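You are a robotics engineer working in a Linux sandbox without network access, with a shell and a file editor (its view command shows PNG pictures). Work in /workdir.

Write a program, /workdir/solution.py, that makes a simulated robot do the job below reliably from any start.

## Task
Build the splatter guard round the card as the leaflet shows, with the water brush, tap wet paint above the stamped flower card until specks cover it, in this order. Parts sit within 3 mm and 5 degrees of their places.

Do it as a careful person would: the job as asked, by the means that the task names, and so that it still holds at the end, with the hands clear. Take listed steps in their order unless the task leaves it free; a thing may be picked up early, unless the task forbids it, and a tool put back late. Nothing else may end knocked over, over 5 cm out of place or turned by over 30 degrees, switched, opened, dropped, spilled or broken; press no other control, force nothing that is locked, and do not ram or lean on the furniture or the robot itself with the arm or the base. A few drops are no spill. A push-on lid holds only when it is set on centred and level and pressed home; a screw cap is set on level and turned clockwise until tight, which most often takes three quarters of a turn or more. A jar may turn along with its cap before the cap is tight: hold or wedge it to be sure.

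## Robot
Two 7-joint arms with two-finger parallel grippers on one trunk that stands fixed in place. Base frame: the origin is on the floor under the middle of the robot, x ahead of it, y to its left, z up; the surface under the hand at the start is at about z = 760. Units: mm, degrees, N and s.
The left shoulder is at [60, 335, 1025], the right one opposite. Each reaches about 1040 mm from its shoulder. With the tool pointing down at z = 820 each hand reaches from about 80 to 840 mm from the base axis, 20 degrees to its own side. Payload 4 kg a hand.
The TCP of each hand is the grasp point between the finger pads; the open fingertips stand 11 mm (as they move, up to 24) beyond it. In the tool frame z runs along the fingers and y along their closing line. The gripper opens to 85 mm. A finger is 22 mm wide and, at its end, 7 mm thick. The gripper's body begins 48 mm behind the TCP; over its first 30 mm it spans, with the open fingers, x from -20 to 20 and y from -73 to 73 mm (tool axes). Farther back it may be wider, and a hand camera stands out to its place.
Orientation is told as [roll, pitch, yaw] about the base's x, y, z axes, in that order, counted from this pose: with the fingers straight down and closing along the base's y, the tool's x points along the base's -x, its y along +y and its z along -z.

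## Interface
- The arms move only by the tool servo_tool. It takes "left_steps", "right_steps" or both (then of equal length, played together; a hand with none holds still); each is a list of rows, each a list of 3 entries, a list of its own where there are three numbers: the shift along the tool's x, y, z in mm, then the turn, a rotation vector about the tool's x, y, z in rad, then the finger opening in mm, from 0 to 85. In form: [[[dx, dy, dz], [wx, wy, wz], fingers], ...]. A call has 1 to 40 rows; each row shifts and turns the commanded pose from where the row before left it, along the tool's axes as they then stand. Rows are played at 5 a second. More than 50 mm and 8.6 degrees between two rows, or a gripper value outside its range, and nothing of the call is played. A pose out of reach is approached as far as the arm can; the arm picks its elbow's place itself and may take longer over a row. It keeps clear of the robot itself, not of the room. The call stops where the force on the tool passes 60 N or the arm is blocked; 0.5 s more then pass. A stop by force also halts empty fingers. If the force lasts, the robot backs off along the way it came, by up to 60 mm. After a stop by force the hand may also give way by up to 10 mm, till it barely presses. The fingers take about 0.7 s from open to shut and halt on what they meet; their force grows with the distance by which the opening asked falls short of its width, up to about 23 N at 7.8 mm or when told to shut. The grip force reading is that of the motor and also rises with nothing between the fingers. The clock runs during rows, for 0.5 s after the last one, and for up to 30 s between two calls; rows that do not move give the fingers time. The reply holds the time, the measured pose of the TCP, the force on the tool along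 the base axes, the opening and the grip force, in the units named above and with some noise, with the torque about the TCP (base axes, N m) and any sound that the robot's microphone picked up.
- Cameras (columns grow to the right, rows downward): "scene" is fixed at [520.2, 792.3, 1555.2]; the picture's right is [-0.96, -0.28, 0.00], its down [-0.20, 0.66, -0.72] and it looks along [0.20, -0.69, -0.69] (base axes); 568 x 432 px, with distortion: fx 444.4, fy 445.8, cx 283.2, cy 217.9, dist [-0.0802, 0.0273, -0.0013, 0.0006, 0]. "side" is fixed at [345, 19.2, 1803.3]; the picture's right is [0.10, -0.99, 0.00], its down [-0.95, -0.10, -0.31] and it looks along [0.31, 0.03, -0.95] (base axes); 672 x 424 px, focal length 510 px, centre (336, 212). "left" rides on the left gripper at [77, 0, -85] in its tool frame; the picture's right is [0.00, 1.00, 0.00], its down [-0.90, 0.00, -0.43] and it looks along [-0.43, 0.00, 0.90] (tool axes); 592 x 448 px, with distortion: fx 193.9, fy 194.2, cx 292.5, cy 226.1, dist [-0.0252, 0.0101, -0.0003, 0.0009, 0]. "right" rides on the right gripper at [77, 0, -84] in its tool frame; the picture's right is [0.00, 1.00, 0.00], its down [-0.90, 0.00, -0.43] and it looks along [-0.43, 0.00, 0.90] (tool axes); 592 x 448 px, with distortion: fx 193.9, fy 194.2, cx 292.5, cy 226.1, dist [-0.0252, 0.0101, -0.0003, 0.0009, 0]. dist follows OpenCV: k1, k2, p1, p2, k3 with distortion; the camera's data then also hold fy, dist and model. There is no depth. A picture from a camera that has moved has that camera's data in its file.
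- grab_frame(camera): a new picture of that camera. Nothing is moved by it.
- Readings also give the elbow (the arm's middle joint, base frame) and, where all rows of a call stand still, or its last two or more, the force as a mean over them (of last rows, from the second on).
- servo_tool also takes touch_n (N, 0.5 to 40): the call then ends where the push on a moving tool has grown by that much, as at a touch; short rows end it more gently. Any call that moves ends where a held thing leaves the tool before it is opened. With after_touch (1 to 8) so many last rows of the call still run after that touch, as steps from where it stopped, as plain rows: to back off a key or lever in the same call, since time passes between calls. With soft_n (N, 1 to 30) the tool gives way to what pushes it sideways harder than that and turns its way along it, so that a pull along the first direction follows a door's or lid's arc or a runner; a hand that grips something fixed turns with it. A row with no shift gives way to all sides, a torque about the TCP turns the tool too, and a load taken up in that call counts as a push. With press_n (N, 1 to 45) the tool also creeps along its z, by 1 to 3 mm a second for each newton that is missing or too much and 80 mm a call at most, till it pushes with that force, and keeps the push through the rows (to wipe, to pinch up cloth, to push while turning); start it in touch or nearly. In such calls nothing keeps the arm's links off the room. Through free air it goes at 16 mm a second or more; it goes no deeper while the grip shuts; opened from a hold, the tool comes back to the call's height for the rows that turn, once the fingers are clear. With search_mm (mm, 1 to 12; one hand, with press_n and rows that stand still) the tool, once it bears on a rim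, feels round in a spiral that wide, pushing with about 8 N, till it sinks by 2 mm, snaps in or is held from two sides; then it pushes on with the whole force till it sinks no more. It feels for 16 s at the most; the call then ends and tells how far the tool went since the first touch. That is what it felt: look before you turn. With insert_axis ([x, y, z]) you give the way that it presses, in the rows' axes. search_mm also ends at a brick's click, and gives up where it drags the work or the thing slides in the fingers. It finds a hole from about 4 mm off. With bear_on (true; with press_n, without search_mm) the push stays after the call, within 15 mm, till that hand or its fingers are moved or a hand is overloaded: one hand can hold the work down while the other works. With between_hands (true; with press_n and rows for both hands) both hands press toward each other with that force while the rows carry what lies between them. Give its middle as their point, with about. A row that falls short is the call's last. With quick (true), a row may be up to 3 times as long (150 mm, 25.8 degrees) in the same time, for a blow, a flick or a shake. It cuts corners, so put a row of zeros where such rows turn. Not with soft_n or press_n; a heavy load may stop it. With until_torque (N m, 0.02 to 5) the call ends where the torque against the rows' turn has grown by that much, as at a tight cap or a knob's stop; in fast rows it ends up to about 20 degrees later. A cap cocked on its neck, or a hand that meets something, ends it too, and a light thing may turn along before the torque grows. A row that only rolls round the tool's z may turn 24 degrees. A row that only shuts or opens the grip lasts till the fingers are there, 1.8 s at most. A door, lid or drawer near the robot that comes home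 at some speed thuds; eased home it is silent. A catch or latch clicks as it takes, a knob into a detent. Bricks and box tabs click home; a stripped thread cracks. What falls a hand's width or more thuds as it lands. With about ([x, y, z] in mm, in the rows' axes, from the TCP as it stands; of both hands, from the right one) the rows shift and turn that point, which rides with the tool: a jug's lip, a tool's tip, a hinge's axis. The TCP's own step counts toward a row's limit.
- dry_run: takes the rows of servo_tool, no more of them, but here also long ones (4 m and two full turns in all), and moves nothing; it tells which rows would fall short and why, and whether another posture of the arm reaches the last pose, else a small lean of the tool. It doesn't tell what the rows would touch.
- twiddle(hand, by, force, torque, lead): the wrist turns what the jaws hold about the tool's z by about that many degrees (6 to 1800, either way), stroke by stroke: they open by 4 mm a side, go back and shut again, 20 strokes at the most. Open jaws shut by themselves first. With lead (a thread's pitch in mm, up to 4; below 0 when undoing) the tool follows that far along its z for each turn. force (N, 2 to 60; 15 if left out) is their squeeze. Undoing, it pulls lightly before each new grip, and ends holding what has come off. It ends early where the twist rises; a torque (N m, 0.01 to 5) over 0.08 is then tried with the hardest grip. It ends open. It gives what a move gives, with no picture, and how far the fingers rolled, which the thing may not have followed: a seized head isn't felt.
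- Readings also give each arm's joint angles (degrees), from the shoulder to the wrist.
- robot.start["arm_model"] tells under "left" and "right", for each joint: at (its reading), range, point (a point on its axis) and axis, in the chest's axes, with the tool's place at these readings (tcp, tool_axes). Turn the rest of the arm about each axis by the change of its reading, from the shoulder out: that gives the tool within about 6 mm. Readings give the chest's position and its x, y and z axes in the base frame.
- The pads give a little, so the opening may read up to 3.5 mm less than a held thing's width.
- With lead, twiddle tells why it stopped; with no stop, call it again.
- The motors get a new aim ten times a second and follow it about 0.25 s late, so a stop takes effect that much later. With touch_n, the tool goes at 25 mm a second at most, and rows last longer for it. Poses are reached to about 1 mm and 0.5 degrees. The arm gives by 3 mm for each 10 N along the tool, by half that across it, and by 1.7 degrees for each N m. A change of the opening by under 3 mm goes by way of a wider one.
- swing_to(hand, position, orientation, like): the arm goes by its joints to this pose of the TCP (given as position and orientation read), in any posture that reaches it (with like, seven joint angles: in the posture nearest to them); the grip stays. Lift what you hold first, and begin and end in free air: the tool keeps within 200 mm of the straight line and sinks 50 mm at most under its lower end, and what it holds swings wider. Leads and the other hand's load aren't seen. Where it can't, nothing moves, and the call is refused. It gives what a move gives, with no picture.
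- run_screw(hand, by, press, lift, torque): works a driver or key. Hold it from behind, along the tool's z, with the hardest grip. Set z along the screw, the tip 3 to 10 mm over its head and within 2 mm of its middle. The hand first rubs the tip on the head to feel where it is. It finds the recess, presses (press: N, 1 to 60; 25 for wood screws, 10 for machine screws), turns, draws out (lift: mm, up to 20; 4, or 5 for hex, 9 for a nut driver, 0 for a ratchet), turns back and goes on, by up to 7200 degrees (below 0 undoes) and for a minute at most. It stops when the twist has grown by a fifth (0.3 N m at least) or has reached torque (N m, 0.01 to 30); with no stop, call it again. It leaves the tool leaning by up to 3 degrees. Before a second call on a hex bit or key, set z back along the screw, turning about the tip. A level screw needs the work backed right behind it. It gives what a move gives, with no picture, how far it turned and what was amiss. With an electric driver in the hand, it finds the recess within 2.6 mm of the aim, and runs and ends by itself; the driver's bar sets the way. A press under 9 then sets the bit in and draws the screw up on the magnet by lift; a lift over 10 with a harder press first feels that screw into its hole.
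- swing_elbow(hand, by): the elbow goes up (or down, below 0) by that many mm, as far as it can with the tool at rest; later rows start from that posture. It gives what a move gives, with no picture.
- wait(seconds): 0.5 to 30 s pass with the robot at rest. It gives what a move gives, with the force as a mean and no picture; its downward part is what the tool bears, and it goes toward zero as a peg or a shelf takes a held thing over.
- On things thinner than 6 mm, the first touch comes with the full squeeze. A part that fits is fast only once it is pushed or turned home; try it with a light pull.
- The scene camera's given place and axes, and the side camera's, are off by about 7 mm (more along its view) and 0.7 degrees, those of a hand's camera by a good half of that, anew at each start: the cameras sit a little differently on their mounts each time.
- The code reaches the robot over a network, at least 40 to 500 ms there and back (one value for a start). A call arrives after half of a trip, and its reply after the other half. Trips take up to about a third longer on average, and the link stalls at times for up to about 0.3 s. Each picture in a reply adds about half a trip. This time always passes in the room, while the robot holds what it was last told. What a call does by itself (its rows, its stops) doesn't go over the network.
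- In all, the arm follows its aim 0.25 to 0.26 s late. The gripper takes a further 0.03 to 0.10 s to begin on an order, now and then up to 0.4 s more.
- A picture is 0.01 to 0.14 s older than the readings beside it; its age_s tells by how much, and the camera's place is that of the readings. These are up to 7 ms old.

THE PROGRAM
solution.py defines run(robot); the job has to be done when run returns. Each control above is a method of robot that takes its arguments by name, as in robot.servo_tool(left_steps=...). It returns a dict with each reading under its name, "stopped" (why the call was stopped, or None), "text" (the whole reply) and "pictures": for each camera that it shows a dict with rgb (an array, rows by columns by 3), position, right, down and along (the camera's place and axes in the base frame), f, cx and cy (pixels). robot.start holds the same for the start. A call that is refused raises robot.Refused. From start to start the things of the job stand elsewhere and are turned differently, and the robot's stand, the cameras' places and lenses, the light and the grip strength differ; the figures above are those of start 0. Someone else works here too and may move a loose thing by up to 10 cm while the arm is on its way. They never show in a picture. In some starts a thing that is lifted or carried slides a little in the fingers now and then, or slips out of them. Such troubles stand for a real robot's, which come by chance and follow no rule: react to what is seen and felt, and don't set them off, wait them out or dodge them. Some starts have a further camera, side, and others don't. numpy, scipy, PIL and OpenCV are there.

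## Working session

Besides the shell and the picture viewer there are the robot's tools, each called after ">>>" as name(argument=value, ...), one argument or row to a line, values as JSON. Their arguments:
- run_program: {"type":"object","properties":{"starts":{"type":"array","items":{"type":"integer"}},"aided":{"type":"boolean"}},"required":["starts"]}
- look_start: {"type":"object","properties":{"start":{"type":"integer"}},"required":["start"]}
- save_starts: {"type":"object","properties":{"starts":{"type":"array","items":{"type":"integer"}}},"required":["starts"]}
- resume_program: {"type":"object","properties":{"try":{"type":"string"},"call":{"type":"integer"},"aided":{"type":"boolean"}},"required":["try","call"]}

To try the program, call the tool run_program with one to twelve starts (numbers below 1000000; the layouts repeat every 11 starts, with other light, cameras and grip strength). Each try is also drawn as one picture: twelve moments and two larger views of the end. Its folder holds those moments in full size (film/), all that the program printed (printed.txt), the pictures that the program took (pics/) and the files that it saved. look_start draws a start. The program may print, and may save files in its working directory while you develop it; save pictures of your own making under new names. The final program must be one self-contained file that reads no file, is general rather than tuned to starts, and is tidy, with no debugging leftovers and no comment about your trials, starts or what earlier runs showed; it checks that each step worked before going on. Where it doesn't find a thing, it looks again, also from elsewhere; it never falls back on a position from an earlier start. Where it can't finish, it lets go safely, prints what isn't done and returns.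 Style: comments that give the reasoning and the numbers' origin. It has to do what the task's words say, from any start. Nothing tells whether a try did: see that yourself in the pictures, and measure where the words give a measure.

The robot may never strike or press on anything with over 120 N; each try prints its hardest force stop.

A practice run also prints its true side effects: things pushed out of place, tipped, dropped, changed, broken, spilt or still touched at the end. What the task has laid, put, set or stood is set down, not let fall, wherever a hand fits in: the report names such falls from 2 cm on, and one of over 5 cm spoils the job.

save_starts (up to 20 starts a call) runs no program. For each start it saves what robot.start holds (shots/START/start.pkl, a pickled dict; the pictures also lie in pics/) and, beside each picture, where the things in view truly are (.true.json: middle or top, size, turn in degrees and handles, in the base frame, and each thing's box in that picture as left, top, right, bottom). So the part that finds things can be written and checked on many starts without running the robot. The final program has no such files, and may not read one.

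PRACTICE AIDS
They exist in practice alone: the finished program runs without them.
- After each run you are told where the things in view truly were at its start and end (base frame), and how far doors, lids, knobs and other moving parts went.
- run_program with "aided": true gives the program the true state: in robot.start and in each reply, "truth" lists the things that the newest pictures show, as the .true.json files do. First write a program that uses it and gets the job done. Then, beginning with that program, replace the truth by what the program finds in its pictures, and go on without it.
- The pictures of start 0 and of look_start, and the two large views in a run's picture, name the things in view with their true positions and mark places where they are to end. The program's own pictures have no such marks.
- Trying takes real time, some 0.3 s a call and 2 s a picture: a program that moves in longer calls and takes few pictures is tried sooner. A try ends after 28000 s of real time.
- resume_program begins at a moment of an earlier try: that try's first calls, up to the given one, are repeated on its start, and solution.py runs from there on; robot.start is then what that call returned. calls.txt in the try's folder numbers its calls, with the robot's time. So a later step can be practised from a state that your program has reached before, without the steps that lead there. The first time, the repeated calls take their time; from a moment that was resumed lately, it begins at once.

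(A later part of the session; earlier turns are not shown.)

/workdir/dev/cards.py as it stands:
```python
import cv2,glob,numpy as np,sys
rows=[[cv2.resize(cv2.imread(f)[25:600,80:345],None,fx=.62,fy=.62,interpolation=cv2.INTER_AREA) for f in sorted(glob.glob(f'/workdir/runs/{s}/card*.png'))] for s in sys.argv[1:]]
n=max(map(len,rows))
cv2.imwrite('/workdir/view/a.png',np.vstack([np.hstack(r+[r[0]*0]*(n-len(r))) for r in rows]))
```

>>> run_program(
  starts=[138,136,134,132],
  aided=true,
)

```text
start 138: the program ran to its end; ended at 625 s after 346 calls; force stops 0; side effects: none; picture: runs/076_start138/film.png
truly, at the start (base frame, mm): grooved post middle [547.0, -291.0, 801.0], turned -94.0 degrees; long guard panel middle [588.0, -38.0, 805.0], turned -1.0 degrees; grooved post middle [567.0, -150.0, 810.0], turned -134.0 degrees; long guard panel middle [587.0, -76.0, 805.0], turned -1.0 degrees; short guard panel middle [582.0, -114.0, 798.0], turned -1.0 degrees; wooden guard brace middle [580.0, -203.0, 774.0], turned -1.0 degrees; wooden tapping rod middle [580.0, -239.0, 786.0], turned -91.0 degrees; water brush middle [610.0, 66.0, 770.0], turned 90.0 degrees; stamped flower card middle [643.0, 228.0, 763.0], its own corners [[535.0, 272.0, 763.0], [536.0, 183.0, 763.0], [752.0, 185.0, 763.0], [751.0, 273.0, 763.0]], 100% lying open; small project board middle [582.0, -138.0, 773.0], turned -91.0 degrees; water brush head middle [540.0, 66.0, 770.0], turned 90.0 degrees; sponge middle [745.0, -375.0, 776.0]; paper towel middle [775.0, -230.0, 760.0], its own corners [[721.0, -169.0, 760.0], [710.0, -279.0, 760.0], [829.0, -291.0, 760.0], [840.0, -182.0, 760.0]], 100% lying open; rinse jar middle [800.0, -100.0, 801.0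], turned -90.0 degrees
truly, at the end (base frame, mm): grooved post middle [547.0, -291.0, 801.0], turned -94.0 degrees; long guard panel middle [588.0, -38.0, 805.0], turned -1.0 degrees; grooved post middle [567.0, -150.0, 810.0], turned -134.0 degrees; long guard panel middle [587.0, -76.0, 805.0], turned -1.0 degrees; short guard panel middle [582.0, -114.0, 798.0], turned -1.0 degrees; wooden guard brace middle [580.0, -203.0, 774.0], turned -1.0 degrees; wooden tapping rod middle [580.0, -239.0, 786.0], turned -91.0 degrees; water brush middle [540.0, 436.0, 910.0], turned 64.0 degrees; stamped flower card middle [643.0, 228.0, 763.0], its own corners [[535.0, 272.0, 763.0], [536.0, 183.0, 763.0], [752.0, 185.0, 763.0], [751.0, 273.0, 763.0]], 100% lying open; water brush head middle [578.0, 380.0, 893.0], turned 64.0 degrees; porcelain palette middle [620.0, 485.0, 771.0], turned -55.0 degrees; cutting mat middle [701.0, 300.0, 761.0], turned -90.0 degrees; green guard rail middle [776.0, 229.0, 770.0], turned -90.0 degrees; splatter guard leaflet middle [884.0, 310.0, 902.0], turned -90.0 degrees; small project board middle [582.0, -138.0, 773.0], turned -91.0 degrees; paper offcut middle [856.0, 555.0, 763.0], its own corners [[810.0, 592.0, 763.0], [802.0, 532.0, 763.0], [901.0, 519.0, 763.0], [909.0, 578.0, 763.0]], 100% lying open
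truly, parts that move: water brush tuft turns from 0 (shut) to 65 (open) degrees: 0 at the start, -0.2 to 0.3 on the way, 0.2 at the end

start 136: the program ran to its end; ended at 179 s after 88 calls; force stops 0; side effects: none; picture: runs/076_start136/film.png
truly, at the start (base frame, mm): grooved post middle [552.0, -289.0, 801.0], turned -176.0 degrees; long guard panel middle [627.0, -41.0, 805.0], turned 0.0 degrees; grooved post middle [628.0, -324.0, 801.0], turned 136.0 degrees; long guard panel middle [627.0, -79.0, 805.0], turned 0.0 degrees; short guard panel middle [623.0, -117.0, 798.0], turned 0.0 degrees; wooden guard brace middle [622.0, -206.0, 774.0], turned 0.0 degrees; wooden tapping rod middle [622.0, -241.0, 786.0], turned -90.0 degrees; water brush middle [660.0, 66.0, 770.0], turned 90.0 degrees; stamped flower card middle [693.0, 228.0, 763.0], its own corners [[585.0, 272.0, 763.0], [586.0, 183.0, 763.0], [802.0, 185.0, 763.0], [801.0, 273.0, 763.0]], 100% lying open; water brush head middle [590.0, 66.0, 770.0], turned 90.0 degrees; small project board middle [623.0, -141.0, 773.0], turned -90.0 degrees; cutting mat middle [751.0, 300.0, 761.0], turned -90.0 degrees; green guard rail middle [826.0, 229.0, 770.0], turned -90.0 degrees; sponge middle [795.0, -375.0, 776.0]; porcelain palette middle [670.0, 485.0, 771.0], turned -55.0 degrees
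truly, at the end (base frame, mm): grooved post middle [552.0, -289.0, 801.0], turned -176.0 degrees; long guard panel middle [627.0, -41.0, 805.0], turned 0.0 degrees; grooved post middle [628.0, -324.0, 801.0], turned 136.0 degrees; long guard panel middle [627.0, -79.0, 805.0], turned 0.0 degrees; short guard panel middle [623.0, -117.0, 798.0], turned 0.0 degrees; wooden guard brace middle [622.0, -206.0, 774.0], turned 0.0 degrees; wooden tapping rod middle [622.0, -241.0, 786.0], turned -90.0 degrees; water brush middle [595.0, 434.0, 910.0], turned 124.0 degrees; stamped flower card middle [693.0, 228.0, 763.0], its own corners [[585.0, 272.0, 763.0], [586.0, 183.0, 763.0], [802.0, 185.0, 763.0], [801.0, 273.0, 763.0]], 100% lying open; water brush tuft middle [648.0, 353.0, 881.0], turned to 0.2 degrees (shut 0.0, open 65.0); water brush head middle [632.0, 378.0, 890.0], turned 124.0 degrees; porcelain palette middle [670.0, 485.0, 771.0], turned -55.0 degrees; cutting mat middle [751.0, 300.0, 761.0], turned -90.0 degrees; green guard rail middle [826.0, 229.0, 770.0], turned -90.0 degrees; splatter guard leaflet middle [934.0, 310.0, 902.0], turned -90.0 degrees; paper offcut middle [906.0, 555.0, 763.0], its own corners [[860.0, 592.0, 763.0], [852.0, 532.0, 763.0], [951.0, 519.0, 763.0], [959.0, 578.0, 763.0]], 100% lying open
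truly, parts that move: water brush tuft turns from 0 (shut) to 65 (open) degrees: 0 at the start, 0 to 0.2 on the way, 0.2 at the end

start 134: the program ran to its end; ended at 455 s after 242 calls; force stops 0; side effects: none; picture: runs/076_start134/film.png
truly, at the start (base frame, mm): grooved post middle [470.0, -250.0, 778.0], turned 117.0 degrees; long guard panel middle [625.0, -93.0, 805.0], turned -1.0 degrees; grooved post middle [603.0, -244.0, 783.0], turned -79.0 degrees; long guard panel middle [625.0, -131.0, 805.0], turned -1.0 degrees; short guard panel middle [620.0, -169.0, 798.0], turned -1.0 degrees; wooden guard brace middle [618.0, -405.0, 765.0], turned 169.0 degrees; wooden tapping rod middle [619.0, -293.0, 786.0], turned -91.0 degrees; water brush middle [660.0, 16.0, 770.0], turned 90.0 degrees; stamped flower card middle [693.0, 179.0, 763.0], its own corners [[585.0, 222.0, 763.0], [586.0, 133.0, 763.0], [802.0, 135.0, 763.0], [801.0, 224.0, 763.0]], 100% lying open; water brush head middle [590.0, 16.0, 770.0], turned 90.0 degrees; small project board middle [620.0, -193.0, 773.0], turned -91.0 degrees; cutting mat middle [751.0, 250.0, 761.0], turned -90.0 degrees; sponge middle [795.0, -425.0, 776.0]; green guard rail middle [826.0, 179.0, 770.0], turned -90.0 degrees; porcelain palette middle [670.0, 435.0, 771.0], turned -55.0 degrees; paper towel middle [825.0, -280.0, 760.0], its own corners [[771.0, -219.0, 760.0], [760.0, -328.0, 760.0], [879.0, -341.0, 760.0], [890.0, -232.0, 760.0]], 100% lying open
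truly, at the end (base frame, mm): grooved post middle [470.0, -250.0, 778.0], turned 117.0 degrees; long guard panel middle [625.0, -93.0, 805.0], turned -1.0 degrees; grooved post middle [603.0, -244.0, 783.0], turned -79.0 degrees; long guard panel middle [625.0, -131.0, 805.0], turned -1.0 degrees; short guard panel middle [620.0, -169.0, 798.0], turned -1.0 degrees; wooden guard brace middle [618.0, -405.0, 765.0], turned 169.0 degrees; wooden tapping rod middle [619.0, -293.0, 786.0], turned -91.0 degrees; water brush middle [591.0, 389.0, 909.0], turned -157.0 degrees; stamped flower card middle [693.0, 179.0, 763.0], its own corners [[585.0, 222.0, 763.0], [586.0, 133.0, 763.0], [802.0, 135.0, 763.0], [801.0, 224.0, 763.0]], 100% lying open; water brush head middle [632.0, 333.0, 899.0], turned -157.0 degrees; porcelain palette middle [670.0, 435.0, 771.0], turned -55.0 degrees; cutting mat middle [751.0, 250.0, 761.0], turned -90.0 degrees; green guard rail middle [826.0, 179.0, 770.0], turned -90.0 degrees; splatter guard leaflet middle [934.0, 260.0, 902.0], turned -90.0 degrees; paper offcut middle [905.0, 506.0, 763.0], its own corners [[860.0, 542.0, 763.0], [852.0, 483.0, 763.0], [951.0, 469.0, 763.0], [959.0, 529.0, 763.0]], 100% lying open; small project board middle [620.0, -193.0, 773.0], turned -91.0 degrees
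truly, parts that move: water brush tuft turns from 0 (shut) to 65 (open) degrees: 0 at the start, -0.1 to 0.4 on the way, 0.1 at the end

start 132: the program ran to its end; ended at 635 s after 324 calls; force stops 0; side effects: none; picture: runs/076_start132/film.png
truly, at the start (base frame, mm): grooved post middle [617.0, -103.0, 812.0], turned -90.0 degrees; long guard panel middle [691.0, 15.0, 805.0], turned 0.0 degrees; grooved post middle [618.0, -248.0, 801.0], turned -38.0 degrees; long guard panel middle [691.0, -23.0, 805.0], turned 0.0 degrees; short guard panel middle [687.0, -61.0, 798.0], turned 0.0 degrees; wooden guard brace middle [687.0, -150.0, 774.0], turned 0.0 degrees; wooden tapping rod middle [687.0, -186.0, 786.0], turned -90.0 degrees; water brush middle [710.0, 116.0, 770.0], turned 90.0 degrees; stamped flower card middle [743.0, 278.0, 763.0], its own corners [[635.0, 322.0, 763.0], [636.0, 233.0, 763.0], [852.0, 235.0, 763.0], [851.0, 323.0, 763.0]], 100% lying open; water brush head middle [640.0, 116.0, 770.0], turned 90.0 degrees; small project board middle [687.0, -85.0, 773.0], turned -90.0 degrees; cutting mat middle [801.0, 350.0, 761.0], turned -90.0 degrees; porcelain palette middle [720.0, 535.0, 771.0], turned -55.0 degrees
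truly, at the end (base frame, mm): grooved post middle [617.0, -103.0, 812.0], turned -90.0 degrees; long guard panel middle [691.0, 15.0, 805.0], turned 0.0 degrees; grooved post middle [618.0, -248.0, 801.0], turned -38.0 degrees; long guard panel middle [691.0, -23.0, 805.0], turned 0.0 degrees; short guard panel middle [687.0, -61.0, 798.0], turned 0.0 degrees; wooden guard brace middle [687.0, -150.0, 774.0], turned 0.0 degrees; wooden tapping rod middle [687.0, -186.0, 786.0], turned -90.0 degrees; water brush middle [647.0, 486.0, 909.0], turned -171.0 degrees; stamped flower card middle [743.0, 278.0, 763.0], its own corners [[635.0, 322.0, 763.0], [636.0, 233.0, 763.0], [852.0, 235.0, 763.0], [851.0, 323.0, 763.0]], 100% lying open; water brush head middle [683.0, 430.0, 890.0], turned -171.0 degrees; porcelain palette middle [720.0, 535.0, 771.0], turned -55.0 degrees; cutting mat middle [801.0, 350.0, 761.0], turned -90.0 degrees; green guard rail middle [876.0, 279.0, 770.0], turned -90.0 degrees; splatter guard leaflet middle [984.0, 360.0, 902.0], turned -90.0 degrees; paper offcut middle [956.0, 605.0, 763.0], its own corners [[910.0, 642.0, 763.0], [902.0, 582.0, 763.0], [1001.0, 569.0, 763.0], [1009.0, 628.0, 763.0]], 100% lying open; small project board middle [687.0, -85.0, 773.0], turned -90.0 degrees
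truly, parts that move: water brush tuft turns from 0 (shut) to 65 (open) degrees: 0 at the start, 0 to 0.4 on the way, 0.1 at the end
```

```bash
cd /workdir; for s in 138 136 134 132; do echo "== $s"; tail -8 runs/076_start$s/log.txt | cut -c1-200; done; python3 dev/taps.py 076_start138 076_start136 076_start134 076_start132 2>&1 | cut -c1-220; python3 dev/cards.py 076_start138 076_start136 076_start134 076_start132
```

```text
== 138
  after 5.3 (array([ 2.2 , -0.08, -3.33]), array([103.63,   0.99,  -9.08]))
#343 t618.9  R3 [602.3, 207.8, 960.6] F[0.0, -0.3, -0.3] w0.1   
  tap pose (-40, 125) 130
#344 t620.9  L6 [524.9, 457.3, 915.6] F[0.3, 1.1, -0.1] w13.2   
#345 t624.4  R14 [530.8, 229.2, 802.0] F[0.3, 0.1, -0.4] w0.1 q[59, 62, -4, 58, 39, 51, -83] e1228   
#346 pic right 
  refit card [ 0.03  0.05  0.25  0.   -0.05  0.01] 0.93 rival []
  specks 183 new 35 mid [28. -9.] sd [21. 15.] cells [[4, 10, 13, 22, 13, 0], [5, 12, 20, 15, 19, 9], [4, 7, 6, 8, 10, 6]] shares [[8, 9, 9, 9, 9, 0], [4, 9, 9, 9, 9, 9], [8, 9, 9, 9, 9, 9]]
== 136
    ~~~~~~~~~~~^^^^^^^
  File "solution.py", line 1237, in travel
    self.move(hand, *way, *([] if opening is None else [opening]), *REST)
    ~~~~~~~~~^^^^^^^^^^^^^^^^^^^^^^^^^^^^^^^^^^^^^^^^^^^^^^^^^^^^^^^^^^^^
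  File "solution.py", line 1214, in move
    raise Trouble(f"the {hand} hand was stopped: {stopped}")
<run_path>.Trouble: the right hand was stopped: stopped in row 39 (right hand): the arm was blocked; the commanded pose is now the measured one

== 134
  after 6.5 (array([ 1.2 ,  0.2 , -4.23]), array([102.86,  -0.77,   1.95]))
#239 t449.2  R3 [653.1, 158.1, 958.4] F[0.4, -0.4, -0.8] w0.0   
  tap pose (-40, 125) 130
#240 t451.1  L6 [577.1, 409.2, 914.7] F[0.4, 0.6, 0.5] w13.2   
#241 t454.7  R14 [582.0, 178.7, 803.2] F[-0.3, 0.7, 0.5] w0.0 q[49, 60, -12, 63, 48, 48, -83] e1236   
#242 pic right 
  refit card [-0.04  0.04  0.11  0.01 -0.05 -0.04] 0.91 rival []
  specks 160 new 8 mid [25. 11.] sd [28. 16.] cells [[3, 17, 14, 8, 12, 1], [2, 16, 16, 9, 15, 12], [2, 7, 11, 6, 5, 4]] shares [[8, 9, 9, 9, 9, 0], [4, 9, 9, 9, 9, 9], [8, 9, 9, 9, 9, 9]]
== 132
  after 14.2 (array([ 1.95, -0.2 , -2.52]), array([103.61,  -0.48, -11.95]))
#321 t627.0  R3 [701.4, 257.8, 940.3] F[0.3, -0.6, -0.1] w0.0   
  tap pose (-40, 125) 130
#322 t629.1  L6 [632.1, 508.1, 914.4] F[-0.1, -0.1, 0.7] w13.1   
#323 t634.2  R19 [631.3, 281.3, 806.2] F[0.3, -0.8, -0.5] w0.0 q[40, 76, -50, 42, -98, -58, 115] e1133   
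#324 pic right 
  refit card [ 0.09 -0.32  0.02  0.   -0.02  0.01] 0.93 rival []
  specks 152 new 17 mid [30. -9.] sd [32. 20.] cells [[2, 18, 14, 10, 11, 0], [0, 13, 18, 9, 16, 9], [0, 9, 8, 9, 3, 3]] shares [[6, 9, 9, 8, 8, 0], [3, 9, 9, 9, 9, 9], [6, 9, 7, 9, 9, 9]]
076_start138
 16  <.9> [90 a5]
 32  r6 <.2> l5 r8 <.2> l5 <.2> [-50 a5]
 37  r7 <.2> l5 r4 <.1> l5 <.2> [20 a5]
 23  r6 <.3> l5 r8 <.1> l5 r8 <.1> l5 <.6> [70 a5]
 26  r5 <.3> l5 r5 <.0> l5 r6 <.0> l5 <.2> [-30 a6]
 25  r5 <.2> l5 <.3> [0 a6]
 35  r6 <.2> l6 <.2> [45 a5]
076_start136
 20  <.9> [90 a5]
076_start134
 27  <.7> [90 a7]
 46  r5 <.2> l5 <.2> [-50 a5]
 25  r8 <.3> l7 l5 <.2> [20 a5]
 16  r6 <.3> l7 l5 <.8> [70 a4]
 46  r5 <.2> l5 <.3> [-30 a6]
  7  r5 <.2> l6 <.1> [0 a4]
  8  r5 <.0> l3 l4 l5 <.1> [45 a6]
076_start132
 21  <?> r8 <.2> l6 [90 a6]
 31  r5 <.3> l7 l5 r4 l6 <.3> [-50 a8]
 30  r6 <.3> l5 r4 l7 <.4> [20 a6]
 10  r7 <.1> l4 l7 l3 l7 r5 l6 <.2> [70 a8]
 37  r7 <.0> l6 r7 l10 <.3> [-30 a11]
 27  r6 <.3> l4 l5 r4 l9 <.2> [0 a10]
 17  r6 <.1> l6 r6 l11 <.6> [45 a14]
```

View /workdir/view/a.png

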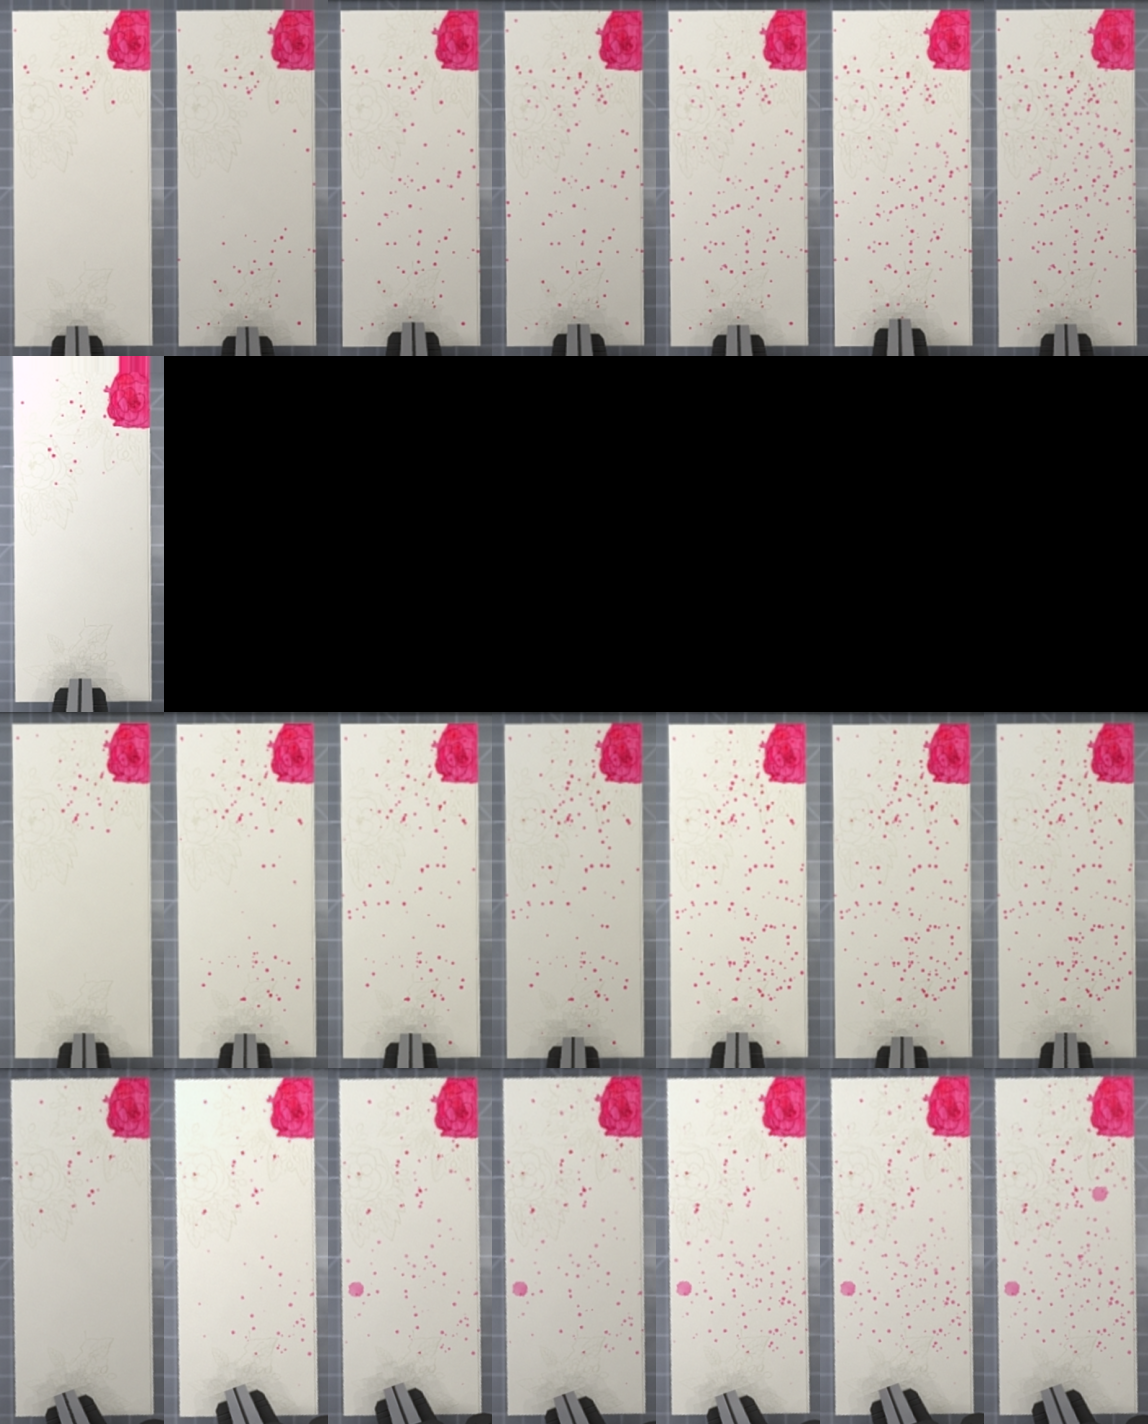

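```bash
cd /workdir && grep -v "^ *File\|^    " runs/076_start136/log.txt | tail -22 | cut -c1-260; cat src/70_survey.py
```

```text
#77 t150.2  L3 [706.4, 334.5, 926.6] F[0.5, -0.1, -0.7] w13.4 R3 [765.5, 262.4, 909.7] F[-0.2, -0.4, 1.1] w85.1   
#78 pic right 
  nozzle 1.0 1.67
  before (array([-0.09, -0.12,  0.03]), array([101.57,  -0.63,   0.11])) 4.6
#79 t153.9  L15 [704.7, 340.7, 926.4] F[-0.4, 0.1, -0.1] w13.4 q[-48, 65, -34, 86, -67, 54, 124] e1207 R15 [764.1, 263.1, 906.1] F[-0.2, -0.8, 0.8] w85.1 q[22, 76, -49, 64, -20, -33, -39] e1133 {'quick': 1.0}  
#80 pic right 
  after 4.8 (array([ 1.99,  0.72, -3.3 ]), array([102.86,   0.95, -12.55]))
#81 t156.4  R4 [698.1, 205.3, 932.5] F[0.0, -0.3, -0.1] w0.1   
  tap pose (-40, 125) 130
#82 t158.2  L6 [579.4, 454.7, 914.5] F[0.1, -1.3, -0.2] w13.4   
#83 t162.9  R18 [582.2, 222.4, 806.8] F[0.2, 0.7, -0.3] w0.1 q[42, 70, -41, 50, -107, -66, 93] e1172   
#84 t165.2 swing_elbow R0 [581.7, 222.2, 807.5] F[-1.2, 0.5, -0.4] w0.1 {'by': 150.0} {'right hand out of reach, approached as far as the arm can': 'row 1'} 
#85 t166.4  R3 [581.0, 229.0, 803.3] F[0.0, -0.3, -0.4] w0.1   
#86 pic right 
  refit card [ 0.22 -1.04 -0.07  0.   -0.01 -0.1 ] 0.58 rival [(array([ 0.03, -0.57, -1.59,  0.01, -0.07, -0.06]), 0.95)]
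  specks 20 new 20 mid [64.  6.] sd [20. 14.] cells [[0, 0, 0, 0, 3, 0], [0, 0, 0, 0, 3, 6], [0, 0, 0, 1, 4, 3]] shares [[8, 9, 9, 9, 9, 0], [4, 9, 9, 9, 9, 9], [8, 9, 9, 9, 9, 9]]
  tap pose (-40, 125) 130
#87 t168.1  L3 [579.9, 455.4, 914.7] F[-0.1, 0.6, -0.6] w13.4   
#88 t179.0  R40 [575.1, 302.2, 889.0] F[0.0, 0.8, -0.3] w0.1 q[54, 120, -166, 79, 16, -87, -176] e814  {'stopped': 'stopped in row 39 (right hand): the arm was blocked; the commanded pose is ', 'right hand out of reach, approached as far as the arm can': 'row 
Traceback (most recent call last):
<run_path>.Trouble: the right hand was stopped: stopped in row 39 (right hand): the arm was blocked; the commanded pose is now the measured one



# ---------------------------------------------------------------- finding the things

# Tool poses for calibration, as unlike as the wrist allows: twist, tilt, heading of the tilt, place.
VIEWS = [(150, 0, 0, (0, 0, 230)), (100, 30, 0, (-40, -30, 160)), (70, 30, 90, (0, -40, 220)), (20, 35, 90, (0, -60, 140)),
         (0, 35, -90, (0, 80, 190)), (-50, 30, -30, (-20, 40, 130)), (-90, 25, 0, (30, -20, 200))]


def within_reach(hand, T):
    return min((shift(-back) @ T for back in range(0, 200, 20)), key=lambda U: max(strain(hand, U), 0.7))


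class Survey(Bench):
    """Finds the things, at the start and whenever one is lost."""

    def __init__(self, robot):
        super().__init__(robot)
        self.rail = self.card = self.palette = self.brush = None
        self.mishaps = 0

    def spot_rail(self):
        """Roughly where the work is: from the hands as they stand, else from further places."""
        for ahead, aside in ((0, 0), (-60, 120), (60, -240)):
            if ahead:
                self.go_both({hand: [shift(ahead, aside) @ self.aim[hand], *REST] for hand in OTHER})
            pictures = [self.look(hand) for hand in OTHER]
            for picture in pictures:
                picture.eye.balance([picture])
            relief = Relief(pictures, (450, -450), (1050, 650), 4)
            for _, T in relief.candidates(RAIL, shift(z=MAT + 14), range(-45, 46, 3), 3):
                T, score = fit(RAIL, T, pictures, (6, 20, 2, 0.2, 0.2, 3), (16, 10, 5, 3, 2))
                if score > 0.15:
                    return level(*T[:2, 3], MAT + 14, heading(T[:3, 0]))
        raise Trouble("the rail is not to be seen")

    def calibration_round(self):
        """Both hands look at the table from seven sides; returns the pictures once the cameras are known."""
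        middles = {"left": apply(self.home, (-230, 80, -17)), "right": apply(self.home, (-230, -280, 3))}
        marks = {"left": apply(self.home, (-190, 80, 0)), "right": apply(self.home, (-190, -130, 0))}
        for aside in (0, 40):
            pictures = {hand: [] for hand in OTHER}
            for twist, tilt, toward, place in VIEWS:
                self.go_both({hand: [within_reach(hand, tool(middles[hand] + place + aside * Y, tilt, toward, side * twist)), *REST]
                              for hand, side in (("left", -1), ("right", 1))})
                for hand in OTHER:
                    pictures[hand].insert(0, self.look(hand))
            for hand in OTHER:
                self.eyes[hand].balance(pictures[hand])
            results = [calibrate(pictures[hand], marks[hand]) for hand in OTHER]
            log("cal", results)
            if all(count >= 30 and misfit < 0.7 for count, misfit in results):
                return pictures
        raise Trouble("the hand cameras could not be calibrated")

    def look_round(self, place):
        """Pictures of a place from four sides, by the nearer hand unless that one is full."""
        hand = "left" if place[1] > 0 else "right"
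        if self.load(hand) and abs(place[1]) < 250:
            hand = OTHER[hand]
        if abs(self.aim[OTHER[hand]][1, 3] - place[1]) < 450:
            self.make_way(OTHER[hand])
        target, pictures = np.array([*place[:2], TABLE + 25]), []
        toward = heading(target - SHOULDER[hand])
        middle = middle_twist(hand, tool(target))
        for twist in middle + np.array([135, 45, -45, -135]) * (1 if self.twist[hand] > middle else -1):
            views = [viewing(target, far, tilt, toward, twist) for far in (230, 280, 330) for tilt in (0, 15, 30, 45)]
            T = self.standpoint(hand, views, 85, 25)
            if T is not None:
                with contextlib.suppress(Trouble):
                    self.travel(hand, T, None if self.load(hand) else 85)
                    pictures.append(self.look(hand))
        return pictures

    def relief_round(self, place):
        place = np.clip(place[:2], (380, -600), (self.home[0, 3] - 80, 600))
        pictures = self.look_round(place)
        return Relief(pictures, place - 250, place + 250) if len(pictures) > 1 else None

    def vacant(self, shape, T):
        """Whether no known thing fills that place."""
        inner = apply(T, 0.7 * shape.skin[::7] + 0.3 * shape.skin.mean(0))
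        return not any(inside(self.where(t), t.shape.boxes, inner).mean() > 0.2 for t in self.things if not t.lost)

    def claim(self, picture):
        """Mark the edges of the known things: they prove nothing about another one."""
        picture.claimed[:] = 0
        strokes = []
        for thing in [t for t in self.things if not t.lost and t.shape is not LEAFLET]:
            e, _ = edges_in_view(thing.shape, self.where(thing), picture, self.screens(thing))
            ends = e[:, None, :3] + e[:, None, 3:6] * [[-0.6], [0.6]] * thing.shape.spacing
            strokes += list(np.rint(picture.project(apply(self.where(thing), ends))).astype(np.int32))
        cv2.polylines(picture.claimed, strokes, False, 1, 2)

    def try_pose(self, shape, T, pictures):
        """The proof and the fitted pose of a guess. An edge that other things hide counts as a third of a miss."""
        screens = self.screens()
        freedom = (4, 4, 4, 6, 6, 6) if shape in GRASPS else (4, 4, 0.3, 0.1, 0.1, 3)
        T, score = fit(shape, T, pictures, freedom, (6, 4, 2, 1.5, 1), screens)
        free, whole = (sum(len(edges_in_view(shape, T, p, others)[0]) for p in pictures) for others in (screens, ()))
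        return score * free / (free + (whole - free) / 3 + 1) * self.vacant(shape, T), T

    def search(self, shape, relief, guesses=()):
        """The proof and the pose of one more thing of this shape. The guesses are tried first."""
        def best(poses):
            return max([self.try_pose(shape, T, relief.pictures) for T in poses], key=first, default=(0, None))

        for picture in relief.pictures:
            self.claim(picture)
        score, T = best(guesses)
        if score < shape.proof:
            floors = (TABLE + 1, BOARD_TOP) if shape in GRASPS else (TABLE,) if shape in (BOARD, JAR) else (MAT,)
            likely = [[T for _, T in relief.candidates(shape, shift(z=floor) @ lying, yaws, 10) if self.vacant(shape, T)]
                      for lying, yaws in RESTS[shape] for floor in floors]
            score, T = best([T for poses in likely for T in poses[:2 if shape is POST else 4]])
        log("search", shape.name, score, "" if T is None else brief(T))
        if score < 0.8 and shape in GRASPS and self.mishaps:
            rough = relief.coarser()
            likely = [c for lying in tumbles(shape) for c in rough.candidates(shape, shift(z=MAT) @ lying, range(0, 360, 4), 8)]
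            poses = [U for _, U in sorted(likely, key=first, reverse=True) if self.vacant(shape, U)][:40]
            score, T = max((score, T), best(poses), key=first)
            log("tumbled", shape.name, score, "" if T is None else brief(T))
        if shape is LONG and T is not None:     # only its notch and its tongue tell which way round it lies
            score, T = best([T @ flip @ shift(x) for flip in FLIPS for x in (0, -8, 8)])
        if not score:
            return 0, None
        if shape is POST:       # its two ends differ only by the tenon and the pin
            T = max((T, T @ turn(X, 180)), key=lambda U: 0.3 * (U[2, 2] > 0.95)
                    + fit(POST_ENDS, U, relief.pictures, [0.3] * 6, (1.5, 1), self.screens())[1])
        corners = apply(T, shape.edges[:, :3])
        low = corners[corners[:, 2].argmin()]
        log("  found", score, brief(T), true_thing(self, shape))
        return score, shift(z=np.clip(self.floor(low) - low[2], 0, 2)) @ T

    def find(self, shape, near, relief=None, guesses=()):
        """Search the pictures at hand, then look afresh: at the place, then at others round it."""
        best = self.search(shape, relief, guesses) if relief else (0, None)
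        steps = [(0, 0), (-140, 0), (0, -220), (0, 220), (-140, -220), (-140, 220), (-70, -440), (-70, 440)]
        # A thing that has fallen among others may be partly hidden, so less is asked of it as the search goes on.
        while best[0] < shape.proof - 0.025 * min(8 - len(steps), 6):
            if not steps:
                raise Trouble(f"the {shape.name} is not to be found")
            relief = self.relief_round(near[:2] + steps.pop(0))
            if relief:
                best = max(best, self.search(shape, relief, guesses), key=first)
        return best[1]

    def slots(self, shape):
        return [self.board.T @ slot @ turn(Z, a) for slot in RACK.get(shape, []) for a in (0, 180)]

    def find_again(self, thing):
        if not thing.lost:
            return
        save(self, "lost")
        place, relief = thing.T[:3, 3], None
        if self.floor(place) == BOARD_TOP:      # the board may have been moved, with all that is on it
            relief = self.relief_round(place)
            self.board.lost = True
            score, T = self.search(BOARD, relief, [self.board.T]) if relief else (0, None)
            self.board.lost = False
            if score > BOARD.proof and max(apart(T, self.board.T)) > 3:
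                moved = T @ inv(self.board.T)
                for rider in [t for t in self.things if not t.hand and self.floor(t.T[:3, 3]) == BOARD_TOP]:
                    rider.T = moved @ rider.T
        thing.T, thing.lost = self.find(thing.shape, place, relief, [thing.T, *self.slots(thing.shape)]), False

    def persist(self, step, *args):
        """Do a step; after a mishap, get clear, find what was lost and do it again."""
        stuck = 0
        for tries in itertools.count(1):
            for thing in self.things:
                self.find_again(thing)
            try:
                return step(*args)
            except (Trouble, self.robot.Refused) as trouble:
                print(f"Mishap: {trouble}.")
                log("MISHAP", trouble)
                self.mishaps += 1
                self.back_off()
                if tries == 10 or self.mishaps > 25:
                    raise
            # Three failures in a row with a thing in hand may lie with the way that it is held.
            stuck = stuck + 1 if any(map(self.load, OTHER)) else 0
            for hand in OTHER:
                if stuck % 3 == 0 and self.load(hand):
                    with contextlib.suppress(Trouble):
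                        self.put_aside(hand)

    def survey(self):
        def found(shape, relief, guesses=()):
            middle = np.array([relief.xs.mean(), relief.ys.mean()])
            return self.add(shape, self.find(shape, middle, relief, guesses))

        self.home = self.spot_rail()
        leaflet = self.add(LEAFLET, self.home @ BEHIND_RAIL)
        pictures = self.calibration_round()
        corner = self.home[:2, 3]
        relief = Relief(pictures.pop("left"), corner + (-400, -270), corner + (60, 420))
        self.rail, self.card, self.palette, self.brush = (found(shape, relief) for shape in (RAIL, CARD, PALETTE, BRUSH))
        self.home = self.rail.T = level(*self.rail.T[:2, 3], MAT + 14, heading(self.rail.T[:3, 0]))
        leaflet.T = self.home @ BEHIND_RAIL
        relief = Relief(pictures.pop("right") + self.look_round(corner + (-200, -470)), corner + (-440, -760), corner + (100, -200))
        self.board = found(BOARD, relief)
        score, jar = self.search(JAR, relief)
        if score > JAR.proof:
            self.add(JAR, jar)
        for shape in (LONG, LONG, SHORT, ROD, BRACE, POST, POST):
            found(shape, relief, self.slots(shape))
```

```bash
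cd /workdir && cat src/75_build.py; cat dev/devkit.py
```

```text
# ---------------------------------------------------------------- building the guard

# For each place: the part, and how far above its seat it first meets the guard.
STEPS = {"left post": (POST, 10), "right post": (POST, 10), "back": (SHORT, 60), "left side": (LONG, 59),
         "right side": (LONG, 59), "top": (BRACE, 13), "bar": (ROD, 18)}
# The joints take a part within about 1 mm, so misses are tried again on a 1 mm grid.
PECKS = [[(0, 0), (0, 0), (0, 1), (0, -1)], [(0, 0), (-1, 0), (1, 0), (-1, 1), (1, -1), (1, 1), (-1, -1)],
         [(0, 0), (2, 0), (-2, 0), (0, 2), (0, -2)]]


def error(name, T):
    """How far a part at T, in the rail's frame, is off its place: mm and degrees."""
    shape = STEPS[name][0]
    twins = {POST: [turn(Z, a) for a in range(0, 360, 90)], LONG: [FLAT]}.get(shape, FLIPS)
    distance, turned = min((apart(PLACES[name], T @ twin) for twin in twins), key=sum)
    return distance, 90 - abs(angle(T[:3, 0], Y) - 90) if shape is ROD else turned


class Builder(Survey):
    """The left hand sets the parts in; the right one hands them over and looks on from the side."""

    def __init__(self, robot):
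        super().__init__(robot)
        self.placed = {}
        self.checked = 0        # the count of mishaps when the guard was last looked over

    def seat_of(self, name, *offset):
        return self.rail.T @ shift(*offset) @ PLACES[name]

    def offset(self, name, thing, frame=None):
        return apply(inv(self.rail.T if frame is None else frame), self.where(thing)[:3, 3]) - PLACES[name][:3, 3]

    def steady_frame(self):
        """One look gives the rail to 1 mm and half a degree; within that, its first pose counts as much."""
        most = np.array([1, 1, 1, 0.3, 0.3, 0.3])
        return self.rail.T @ nudge(np.clip(as_nudge(inv(self.rail.T) @ self.home) / 2, -most, most))

    def watch(self):
        """Bring the right camera to the guard's right side."""
        target = apply(self.rail.T, (-70, -50, 50))
        views = [viewing(target, far, tilt, toward, toward) for far in (270, 330) for tilt in (70, 55) for toward in (70, 55, 40)]
        T = self.standpoint("right", views, 85, 30)
        if T is not None and max(apart(T, self.aim["right"])) > 10:
            self.travel("right", T, 85)

    def see_guard(self):
        """Pictures by both hands. The rail lies loose, so its pose is brought up to date by each."""
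        self.watch()
        pictures = [self.look(hand) for hand in OTHER]
        firm = {name: thing for name, thing in self.placed.items() if thing.shape not in (LONG, ROD)}
        frame = [(RAIL, np.eye(4))] + [(thing.shape, PLACES[name]) for name, thing in firm.items()]
        screens = self.screens(self.rail, *firm.values())
        known, freedom = self.rail.T, (2, 2, 0.05, 0.02, 0.02, 1)
        if fit(frame, known, pictures, freedom, (3, 1.5, 1), screens)[1] < 0.5:
            pushed = [known @ shift(x, y) for x, y in itertools.product(range(-32, 33, 8), repeat=2)]
            known = refit(frame, known, pushed, pictures, freedom, screens)[0]
        for picture in pictures:
            T, score = fit(frame, known, [picture], freedom, (3, 1.5, 1), screens)
            log("  guard", as_nudge(inv(self.home) @ T), score)
            if score > 0.35:
                break
        else:
            raise Trouble("the guard is not as it was")
        for thing in self.placed.values():
            thing.T = T @ inv(self.rail.T) @ thing.T
        self.rail.T = T
        # Between them the two cameras are off by up to 1 mm; let the right one agree about the guard.
        seen, score = fit(frame, T, pictures[1:], (1, 1, 1, 0.05, 0.05, 0.05), (3, 1.5, 1), screens)
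        log("  right sees", as_nudge(inv(T) @ seen)[:3], score)
        if score > 0.35:
            pictures[1].stated = T @ inv(seen) @ pictures[1].stated
        return pictures

    def enter(self, name, thing):
        """Peck lightly at the joint until the part sinks in: 6 N sideways would slide the whole mat."""
        depth = STEPS[name][1]
        # A side panel passes the rail with no play, so it goes down 2.5 farther out.
        out = 2.5 if thing.shape is LONG else 0
        for pecks in PECKS:
            self.inspect(thing, self.see_guard())
            for x, y in pecks:
                hover = self.seat_of(name, x - out, y, depth + 3) @ inv(thing.T)
                above = self.offset(name, thing)[2] - depth - 3
                if above > 5:       # the first way down, which leads the back panel between the pins
                    hover = shift(z=above * (thing.shape is SHORT)) @ hover
                self.move("left", hover, HOLD, step=6)
                self.touch("left", (0, 0, depth - 7 - self.offset(name, thing)[2]), 6 if thing.shape in (POST, SHORT) else 4)
                self.check_holds()
                log("  peck", x, y, self.offset(name, thing) - [0, 0, depth])
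                if self.offset(name, thing)[2] < depth - 3.5:
                    return
            self.move("left", shift(z=5) @ self.aim["left"], *REST)
        raise Trouble(f"the {thing.shape.name} does not go in")

    def lower(self, name, thing, height):
        self.touch("left", (0, 0, height - self.offset(name, thing)[2]), 5, 12)
        self.check_holds()
        log("  down", self.offset(name, thing))
        if self.offset(name, thing)[2] > max(height, 0) + 3:
            raise Trouble(f"the {thing.shape.name} sticks")

    def line_up(self, name, thing):
        """Correct the part's place just above its seat; a post thereby draws back the loose rail, if it pushed it."""
        frame, height = self.steady_frame(), 0.8
        for _ in range(8):
            log("  lined up", self.offset(name, thing, frame))
            if (np.abs(self.offset(name, thing, frame) - height * Z) < (0.6, 0.6, 1.5)).all():
                break
            self.move("left", frame @ shift(z=height) @ PLACES[name] @ inv(thing.T), *REST, step=3)

    def let_down_back(self, thing):
        """The lower finger is in the back panel's way: open, carry it down on that fingertip, and slide out."""
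        T, rail = self.aim["left"], self.rail.T
        tip = (0, -42.5 * np.sign(T[2, 1]), fingertip(85))
        dipped = rail @ turn(Y, 20) @ inv(rail) @ T
        way = [shift(*(apply(rail, (x, 0, z)) - apply(dipped, tip))) @ dipped for x, z in ((6, 12), (-15, 12), (-60, 40))]
        thing.T, thing.hand = self.seat_of("back"), None
        self.move("left", 68, 76, T @ shift(z=4), 85, HOLD, step=4)
        self.move("left", way[0], HOLD, step=6, swing=3)
        self.move("left", way[1], step=5)
        self.move("left", way[2], *REST)

    def sits(self, name, thing, pictures):
        """Whether the pictures show the part in its place, with a margin on the task's 3 mm and 5 degrees."""
        slid = [self.seat_of(name) @ shift(x) for x in range(-18, 19, 6) if thing.shape in (LONG, ROD)]
        T, score = refit(thing.shape, self.seat_of(name), slid, pictures, (2, 2, 1, 1, 1, 2), self.screens(thing))
        log("  sits", name, as_nudge(inv(self.seat_of(name)) @ T), score, "TRUE", true_error(self, name))
        thing.T, thing.lost = T, score < 0.35
        self.find_again(thing)
        distance, turned = error(name, inv(self.steady_frame()) @ thing.T)
        return distance < 2.2 and turned < 4

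    def spare(self, name):
        """The part for a place: the one in hand or already there, else the nearest that gave least trouble."""
        free = [thing for thing in self.things if thing.shape is STEPS[name][0] and thing not in self.placed.values()]
        return max(free, key=lambda t: (bool(t.hand), np.linalg.norm(self.offset(name, t)) < 40, -t.failures, t.T[1, 3]))

    def set_in(self, name):
        (shape, depth), thing = STEPS[name], self.spare(name)
        thing.failures += 1
        # The hand holds the back panel by its top and bottom edges, and so stops 32 above its seat.
        stop, hover = (32, depth + 18) if shape is SHORT else (0, depth + 12 + SLIDE)
        goal, points = self.seat_of(name, 0, 0, stop), self.obstacles("left", thing, other_hand=False)
        # A side panel or the rod that has only slid a little is not taken out of its joint.
        in_joint = shape in (LONG, ROD) and not thing.hand and max(error(name, inv(self.rail.T) @ thing.T)) < 6
        self.fetch(thing, lambda g: self.fitness("left", goal @ g.plain, g, points, hover - stop) if g.final else np.inf,
                   lift=not in_joint)
        if self.offset(name, thing)[2] > 6 or not in_joint:
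            self.travel("left", self.seat_of(name, 0, 0, hover) @ inv(thing.T))
            self.enter(name, thing)
            self.lower(name, thing, {SHORT: stop, LONG: 4, ROD: 4}.get(shape, -3))
        if shape in (LONG, ROD):
            self.inspect(thing, self.see_guard())
        if shape is SHORT:
            self.let_down_back(thing)
        else:
            self.line_up(name, thing)
            self.release("left")
        if not self.sits(name, thing, self.see_guard()):
            raise Trouble(f"the {shape.name} does not sit right")
        self.placed[name] = thing

    def check_guard(self):
        """Look the whole guard over; parts that have been pushed out of place count as not set in."""
        views = [viewing(apply(self.rail.T, (-85, 0, 30)), far, tilt, 0, 0) for far in (260, 290) for tilt in (40, 55)]
        self.watch()
        self.travel("left", min(views, key=lambda T: max(strain("left", T), 0.6)), 85)
        pictures = self.see_guard()
        self.placed = {name: thing for name, thing in self.placed.items() if self.sits(name, thing, pictures)}
        self.confirm(self.card, pictures[:1])
        self.centre_card()
        self.checked = self.mishaps

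    def centre_card(self):
        """Something may have pushed the card: draw it back if it is not well within the guard's place."""
        place = self.rail.T @ shift(-133, 0, -13.6)
        for _ in range(3):
            off = apply(inv(place) @ self.card.T, CARD.edges[:, :3])
            log("card", brief(self.card.T), np.abs(off).max(0))
            if (np.abs(off[:, :2]) < (128, 68)).all():
                return
            goal = place @ turn(Z, 180 * (place[:3, 0] @ self.card.T[:3, 0] < 0))
            self.drag(self.card, [goal @ inv(self.card.T)], 60)
            self.find_again(self.card)
        raise Trouble("the card does not lie within the guard")

    def next_part(self):
        # The card and the side panels lie loose, so a mishap may have shifted them.
        if self.checked < self.mishaps and len(self.placed) > 2 and not any(map(self.load, OTHER)):
            self.check_guard()
        name = next(name for name in STEPS if name not in self.placed)
        log("=====", name); save(self, name.replace(" ", "_"))
        self.set_in(name)

    def build(self):
        for _ in range(3):
            while len(self.placed) < len(STEPS):
                self.persist(self.next_part)
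            self.persist(self.check_guard)
            if len(self.placed) == len(STEPS):
                return
        raise Trouble("the guard's parts do not stay in their places")

# ==== development only ====
import pickle, time, os
np.set_printoptions(precision=2, suppress=True, linewidth=200)
_LOG = open('log.txt', 'w', buffering=1)
def log(*a):
    print(*[np.round(x, 2) if isinstance(x, float) else x for x in a], file=_LOG)
def brief(T):
    return f"{np.round(T[:3,3],1)} rpy{np.round(Rotation.from_matrix(T[:3,:3]).as_euler('xyz',degrees=True),1)}"
class Spy:
    """logs calls, keeps pictures and the newest truth"""
    def __init__(s, robot):
        s.r, s.start, s.Refused, s.n, s.truth = robot, robot.start, robot.Refused, 0, robot.start.get('truth')
        s.seen = {}; s.read = robot.start; s.c0 = time.process_time()
    def __getattr__(s, name):
        def call(**kw):
            cpu = time.process_time() - s.c0
            try: r = getattr(s.r, name)(**kw)
            except s.Refused as e: log('REFUSED',name,e); raise
            s.n += 1
            s.truth = r.get('truth', s.truth)
            for nm in {t['name'] for t in s.truth or []}: s.seen[nm]=[t for t in s.truth if t['name']==nm]
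            if 't' in r:
                s.read = r
                hs = [h for h in OTHER if h + '_steps' in kw or kw.get('hand') == h] or ['left']
                extra = {k: str(v)[:75 if k=='stopped' else 200] for k, v in r.items() if not k.startswith(('stopped in', 'left_', 'right_', 'chest', 'left joints', 'right joints')) and k not in ('text', 't', 'truth', 'pictures') and v}
                log(f"#{s.n+BASE} t{r['t']}", name if name != 'servo_tool' else '', *[f"{h[0].upper()}{len(kw.get(h+'_steps',[]))} {r[h+'_position']} F{r[h+'_force']} w{r[h+'_gripper_width']}" + (f" q{np.round(r[h+'_joint angles']).astype(int).tolist()} e{r[h+'_elbow'][2]:.0f}" if len(kw.get(h+'_steps',[]))>7 and 'touch_n' not in kw else '') for h in hs], {k: (np.round(np.array(v,float),2).tolist()) for k, v in kw.items() if 'steps' not in k and k!='hand'} or '', extra or '', f'cpu{cpu:.1f}' if cpu > 1 else '')
            elif name == 'grab_frame':
                pickle.dump(dict(r, read={k: v for k, v in s.read.items() if k not in ('pictures', 'truth')}), open(f'p{s.n+BASE:03d}.pkl', 'wb'))
                log(f"#{s.n+BASE} pic {kw['camera']}", f'cpu{cpu:.1f}' if cpu > 1 else '')
            elif 'fall short' in r['text']: log(f'#{s.n}', r['text'])
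            s.c0 = time.process_time()
            return r
        return call
    def true(s, word):
        return [(t['centre'], t.get('yaw'), t.get('tilt'), t.get('foot_top_z'), t.get('now')) for t in s.truth or [] if word in t['name']]
def save(s,name):
    ix=lambda t: None if t is None else s.things.index(t)
    pickle.dump(dict(eyes={h:(e.mount,e.gain) for h,e in s.eyes.items()},things=[dict(vars(t),shape=t.shape.name,grasp=t.grasp and tuple(t.grasp)) for t in s.things],
        refs={k:ix(v) for k,v in vars(s).items() if isinstance(v,Thing)},placed={k:ix(t) for k,t in s.placed.items()},
        rest={k:v for k,v in vars(s).items() if k not in ('robot','last','eyes','things','placed') and not isinstance(v,Thing)},read={k:v for k,v in s.last.items() if k not in('pictures','truth')}),open(f'{name}_{s.robot.n+BASE}.state','wb')); log('SAVED',name,'call',s.robot.n+BASE)
def restore(s,f):
    global BASE
    BASE=int(f.split('_')[-1][:-6])
    d=pickle.load(open(f,'rb')); sh={x.name:x for x in globals().values() if isinstance(x,Shape)}
    for h,e in s.eyes.items(): e.mount,e.gain=d['eyes'][h]
    for v in d['things']:
        t=s.add(None,None); vars(t).update(v,shape=sh[v['shape']],grasp=v['grasp'] and Grasp(*v['grasp']))
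    vars(s).update(d['rest']); vars(s).update({k:s.things[i] for k,i in d['refs'].items()}); s.placed={k:s.things[i] for k,i in d['placed'].items()}
BASE=0
def true_error(s,name):
    tr=getattr(s.robot,'seen',{}); w={POST:'post',SHORT:'short',LONG:'long',BRACE:'brace',ROD:'rod'}[STEPS[name][0]]
    r=tr.get('green guard rail'); c=[t for k,v in tr.items() if w in k for t in v]
    if not(r and c): return ''
    R=level(*r[0]['centre'][:2],777,r[0]['yaw']+90); e=[(apply(inv(R),t['centre'])-PLACES[name][:3,3]-[0,0,1.5*(w=='post')],t['yaw'],t.get('tilt')) for t in c]
    return *min(e,key=lambda x:np.linalg.norm(x[0])),r[0]['centre']
def true_brush(s):
    g=lambda n:[np.array(x['centre']) for x in s.robot.truth or [] if x['name']==n]
    b,f=g('water brush'),g('water brush tuft') or g('water brush head')
    if not(b and f): return ''
    L=inv(s.where(s.brush)); return apply(L,b[0]),apply(L,f[0])
_OLD=np.zeros((0,3))
def log_specks(s,p,frame,pts,counts,shares):
    global _OLD
    now=apply(inv(frame),pts); new=[q for q in now if not len(_OLD) or np.linalg.norm(_OLD-q,axis=1).min()>1.5]; _OLD=np.vstack([_OLD,*new])
    np.save(f'new{s.robot.n+BASE:03d}.npy',np.reshape(new,(-1,3)))
    G=apply(frame,plane_grid(np.arange(125,-125,-.4),np.arange(85,-85,-.4),0))
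    cv2.imwrite(f'card{s.robot.n+BASE:03d}.png',np.clip(sample(p.balanced(),p.project(G),cv2.INTER_CUBIC),0,255).astype(np.uint8)[...,::-1])
    log('  specks',len(now),'new',len(new),'mid',np.median(np.reshape(new or [[0,0,0]],(-1,3)),0)[:2].round(),'sd',np.std(np.reshape(new or [[0,0,0]],(-1,3)),0)[:2].round(),'cells',counts.T.tolist(),'shares',(shares.T*9.9).astype(int).tolist())
def true_thing(s,shape):
    w=shape.name.split()[0]
    return 'TRUE',[(t['centre'],t.get('yaw'),t.get('tilt')) for k,v in getattr(s.robot,'seen',{}).items() if w in k and 'cover' not in k for t in v]
```

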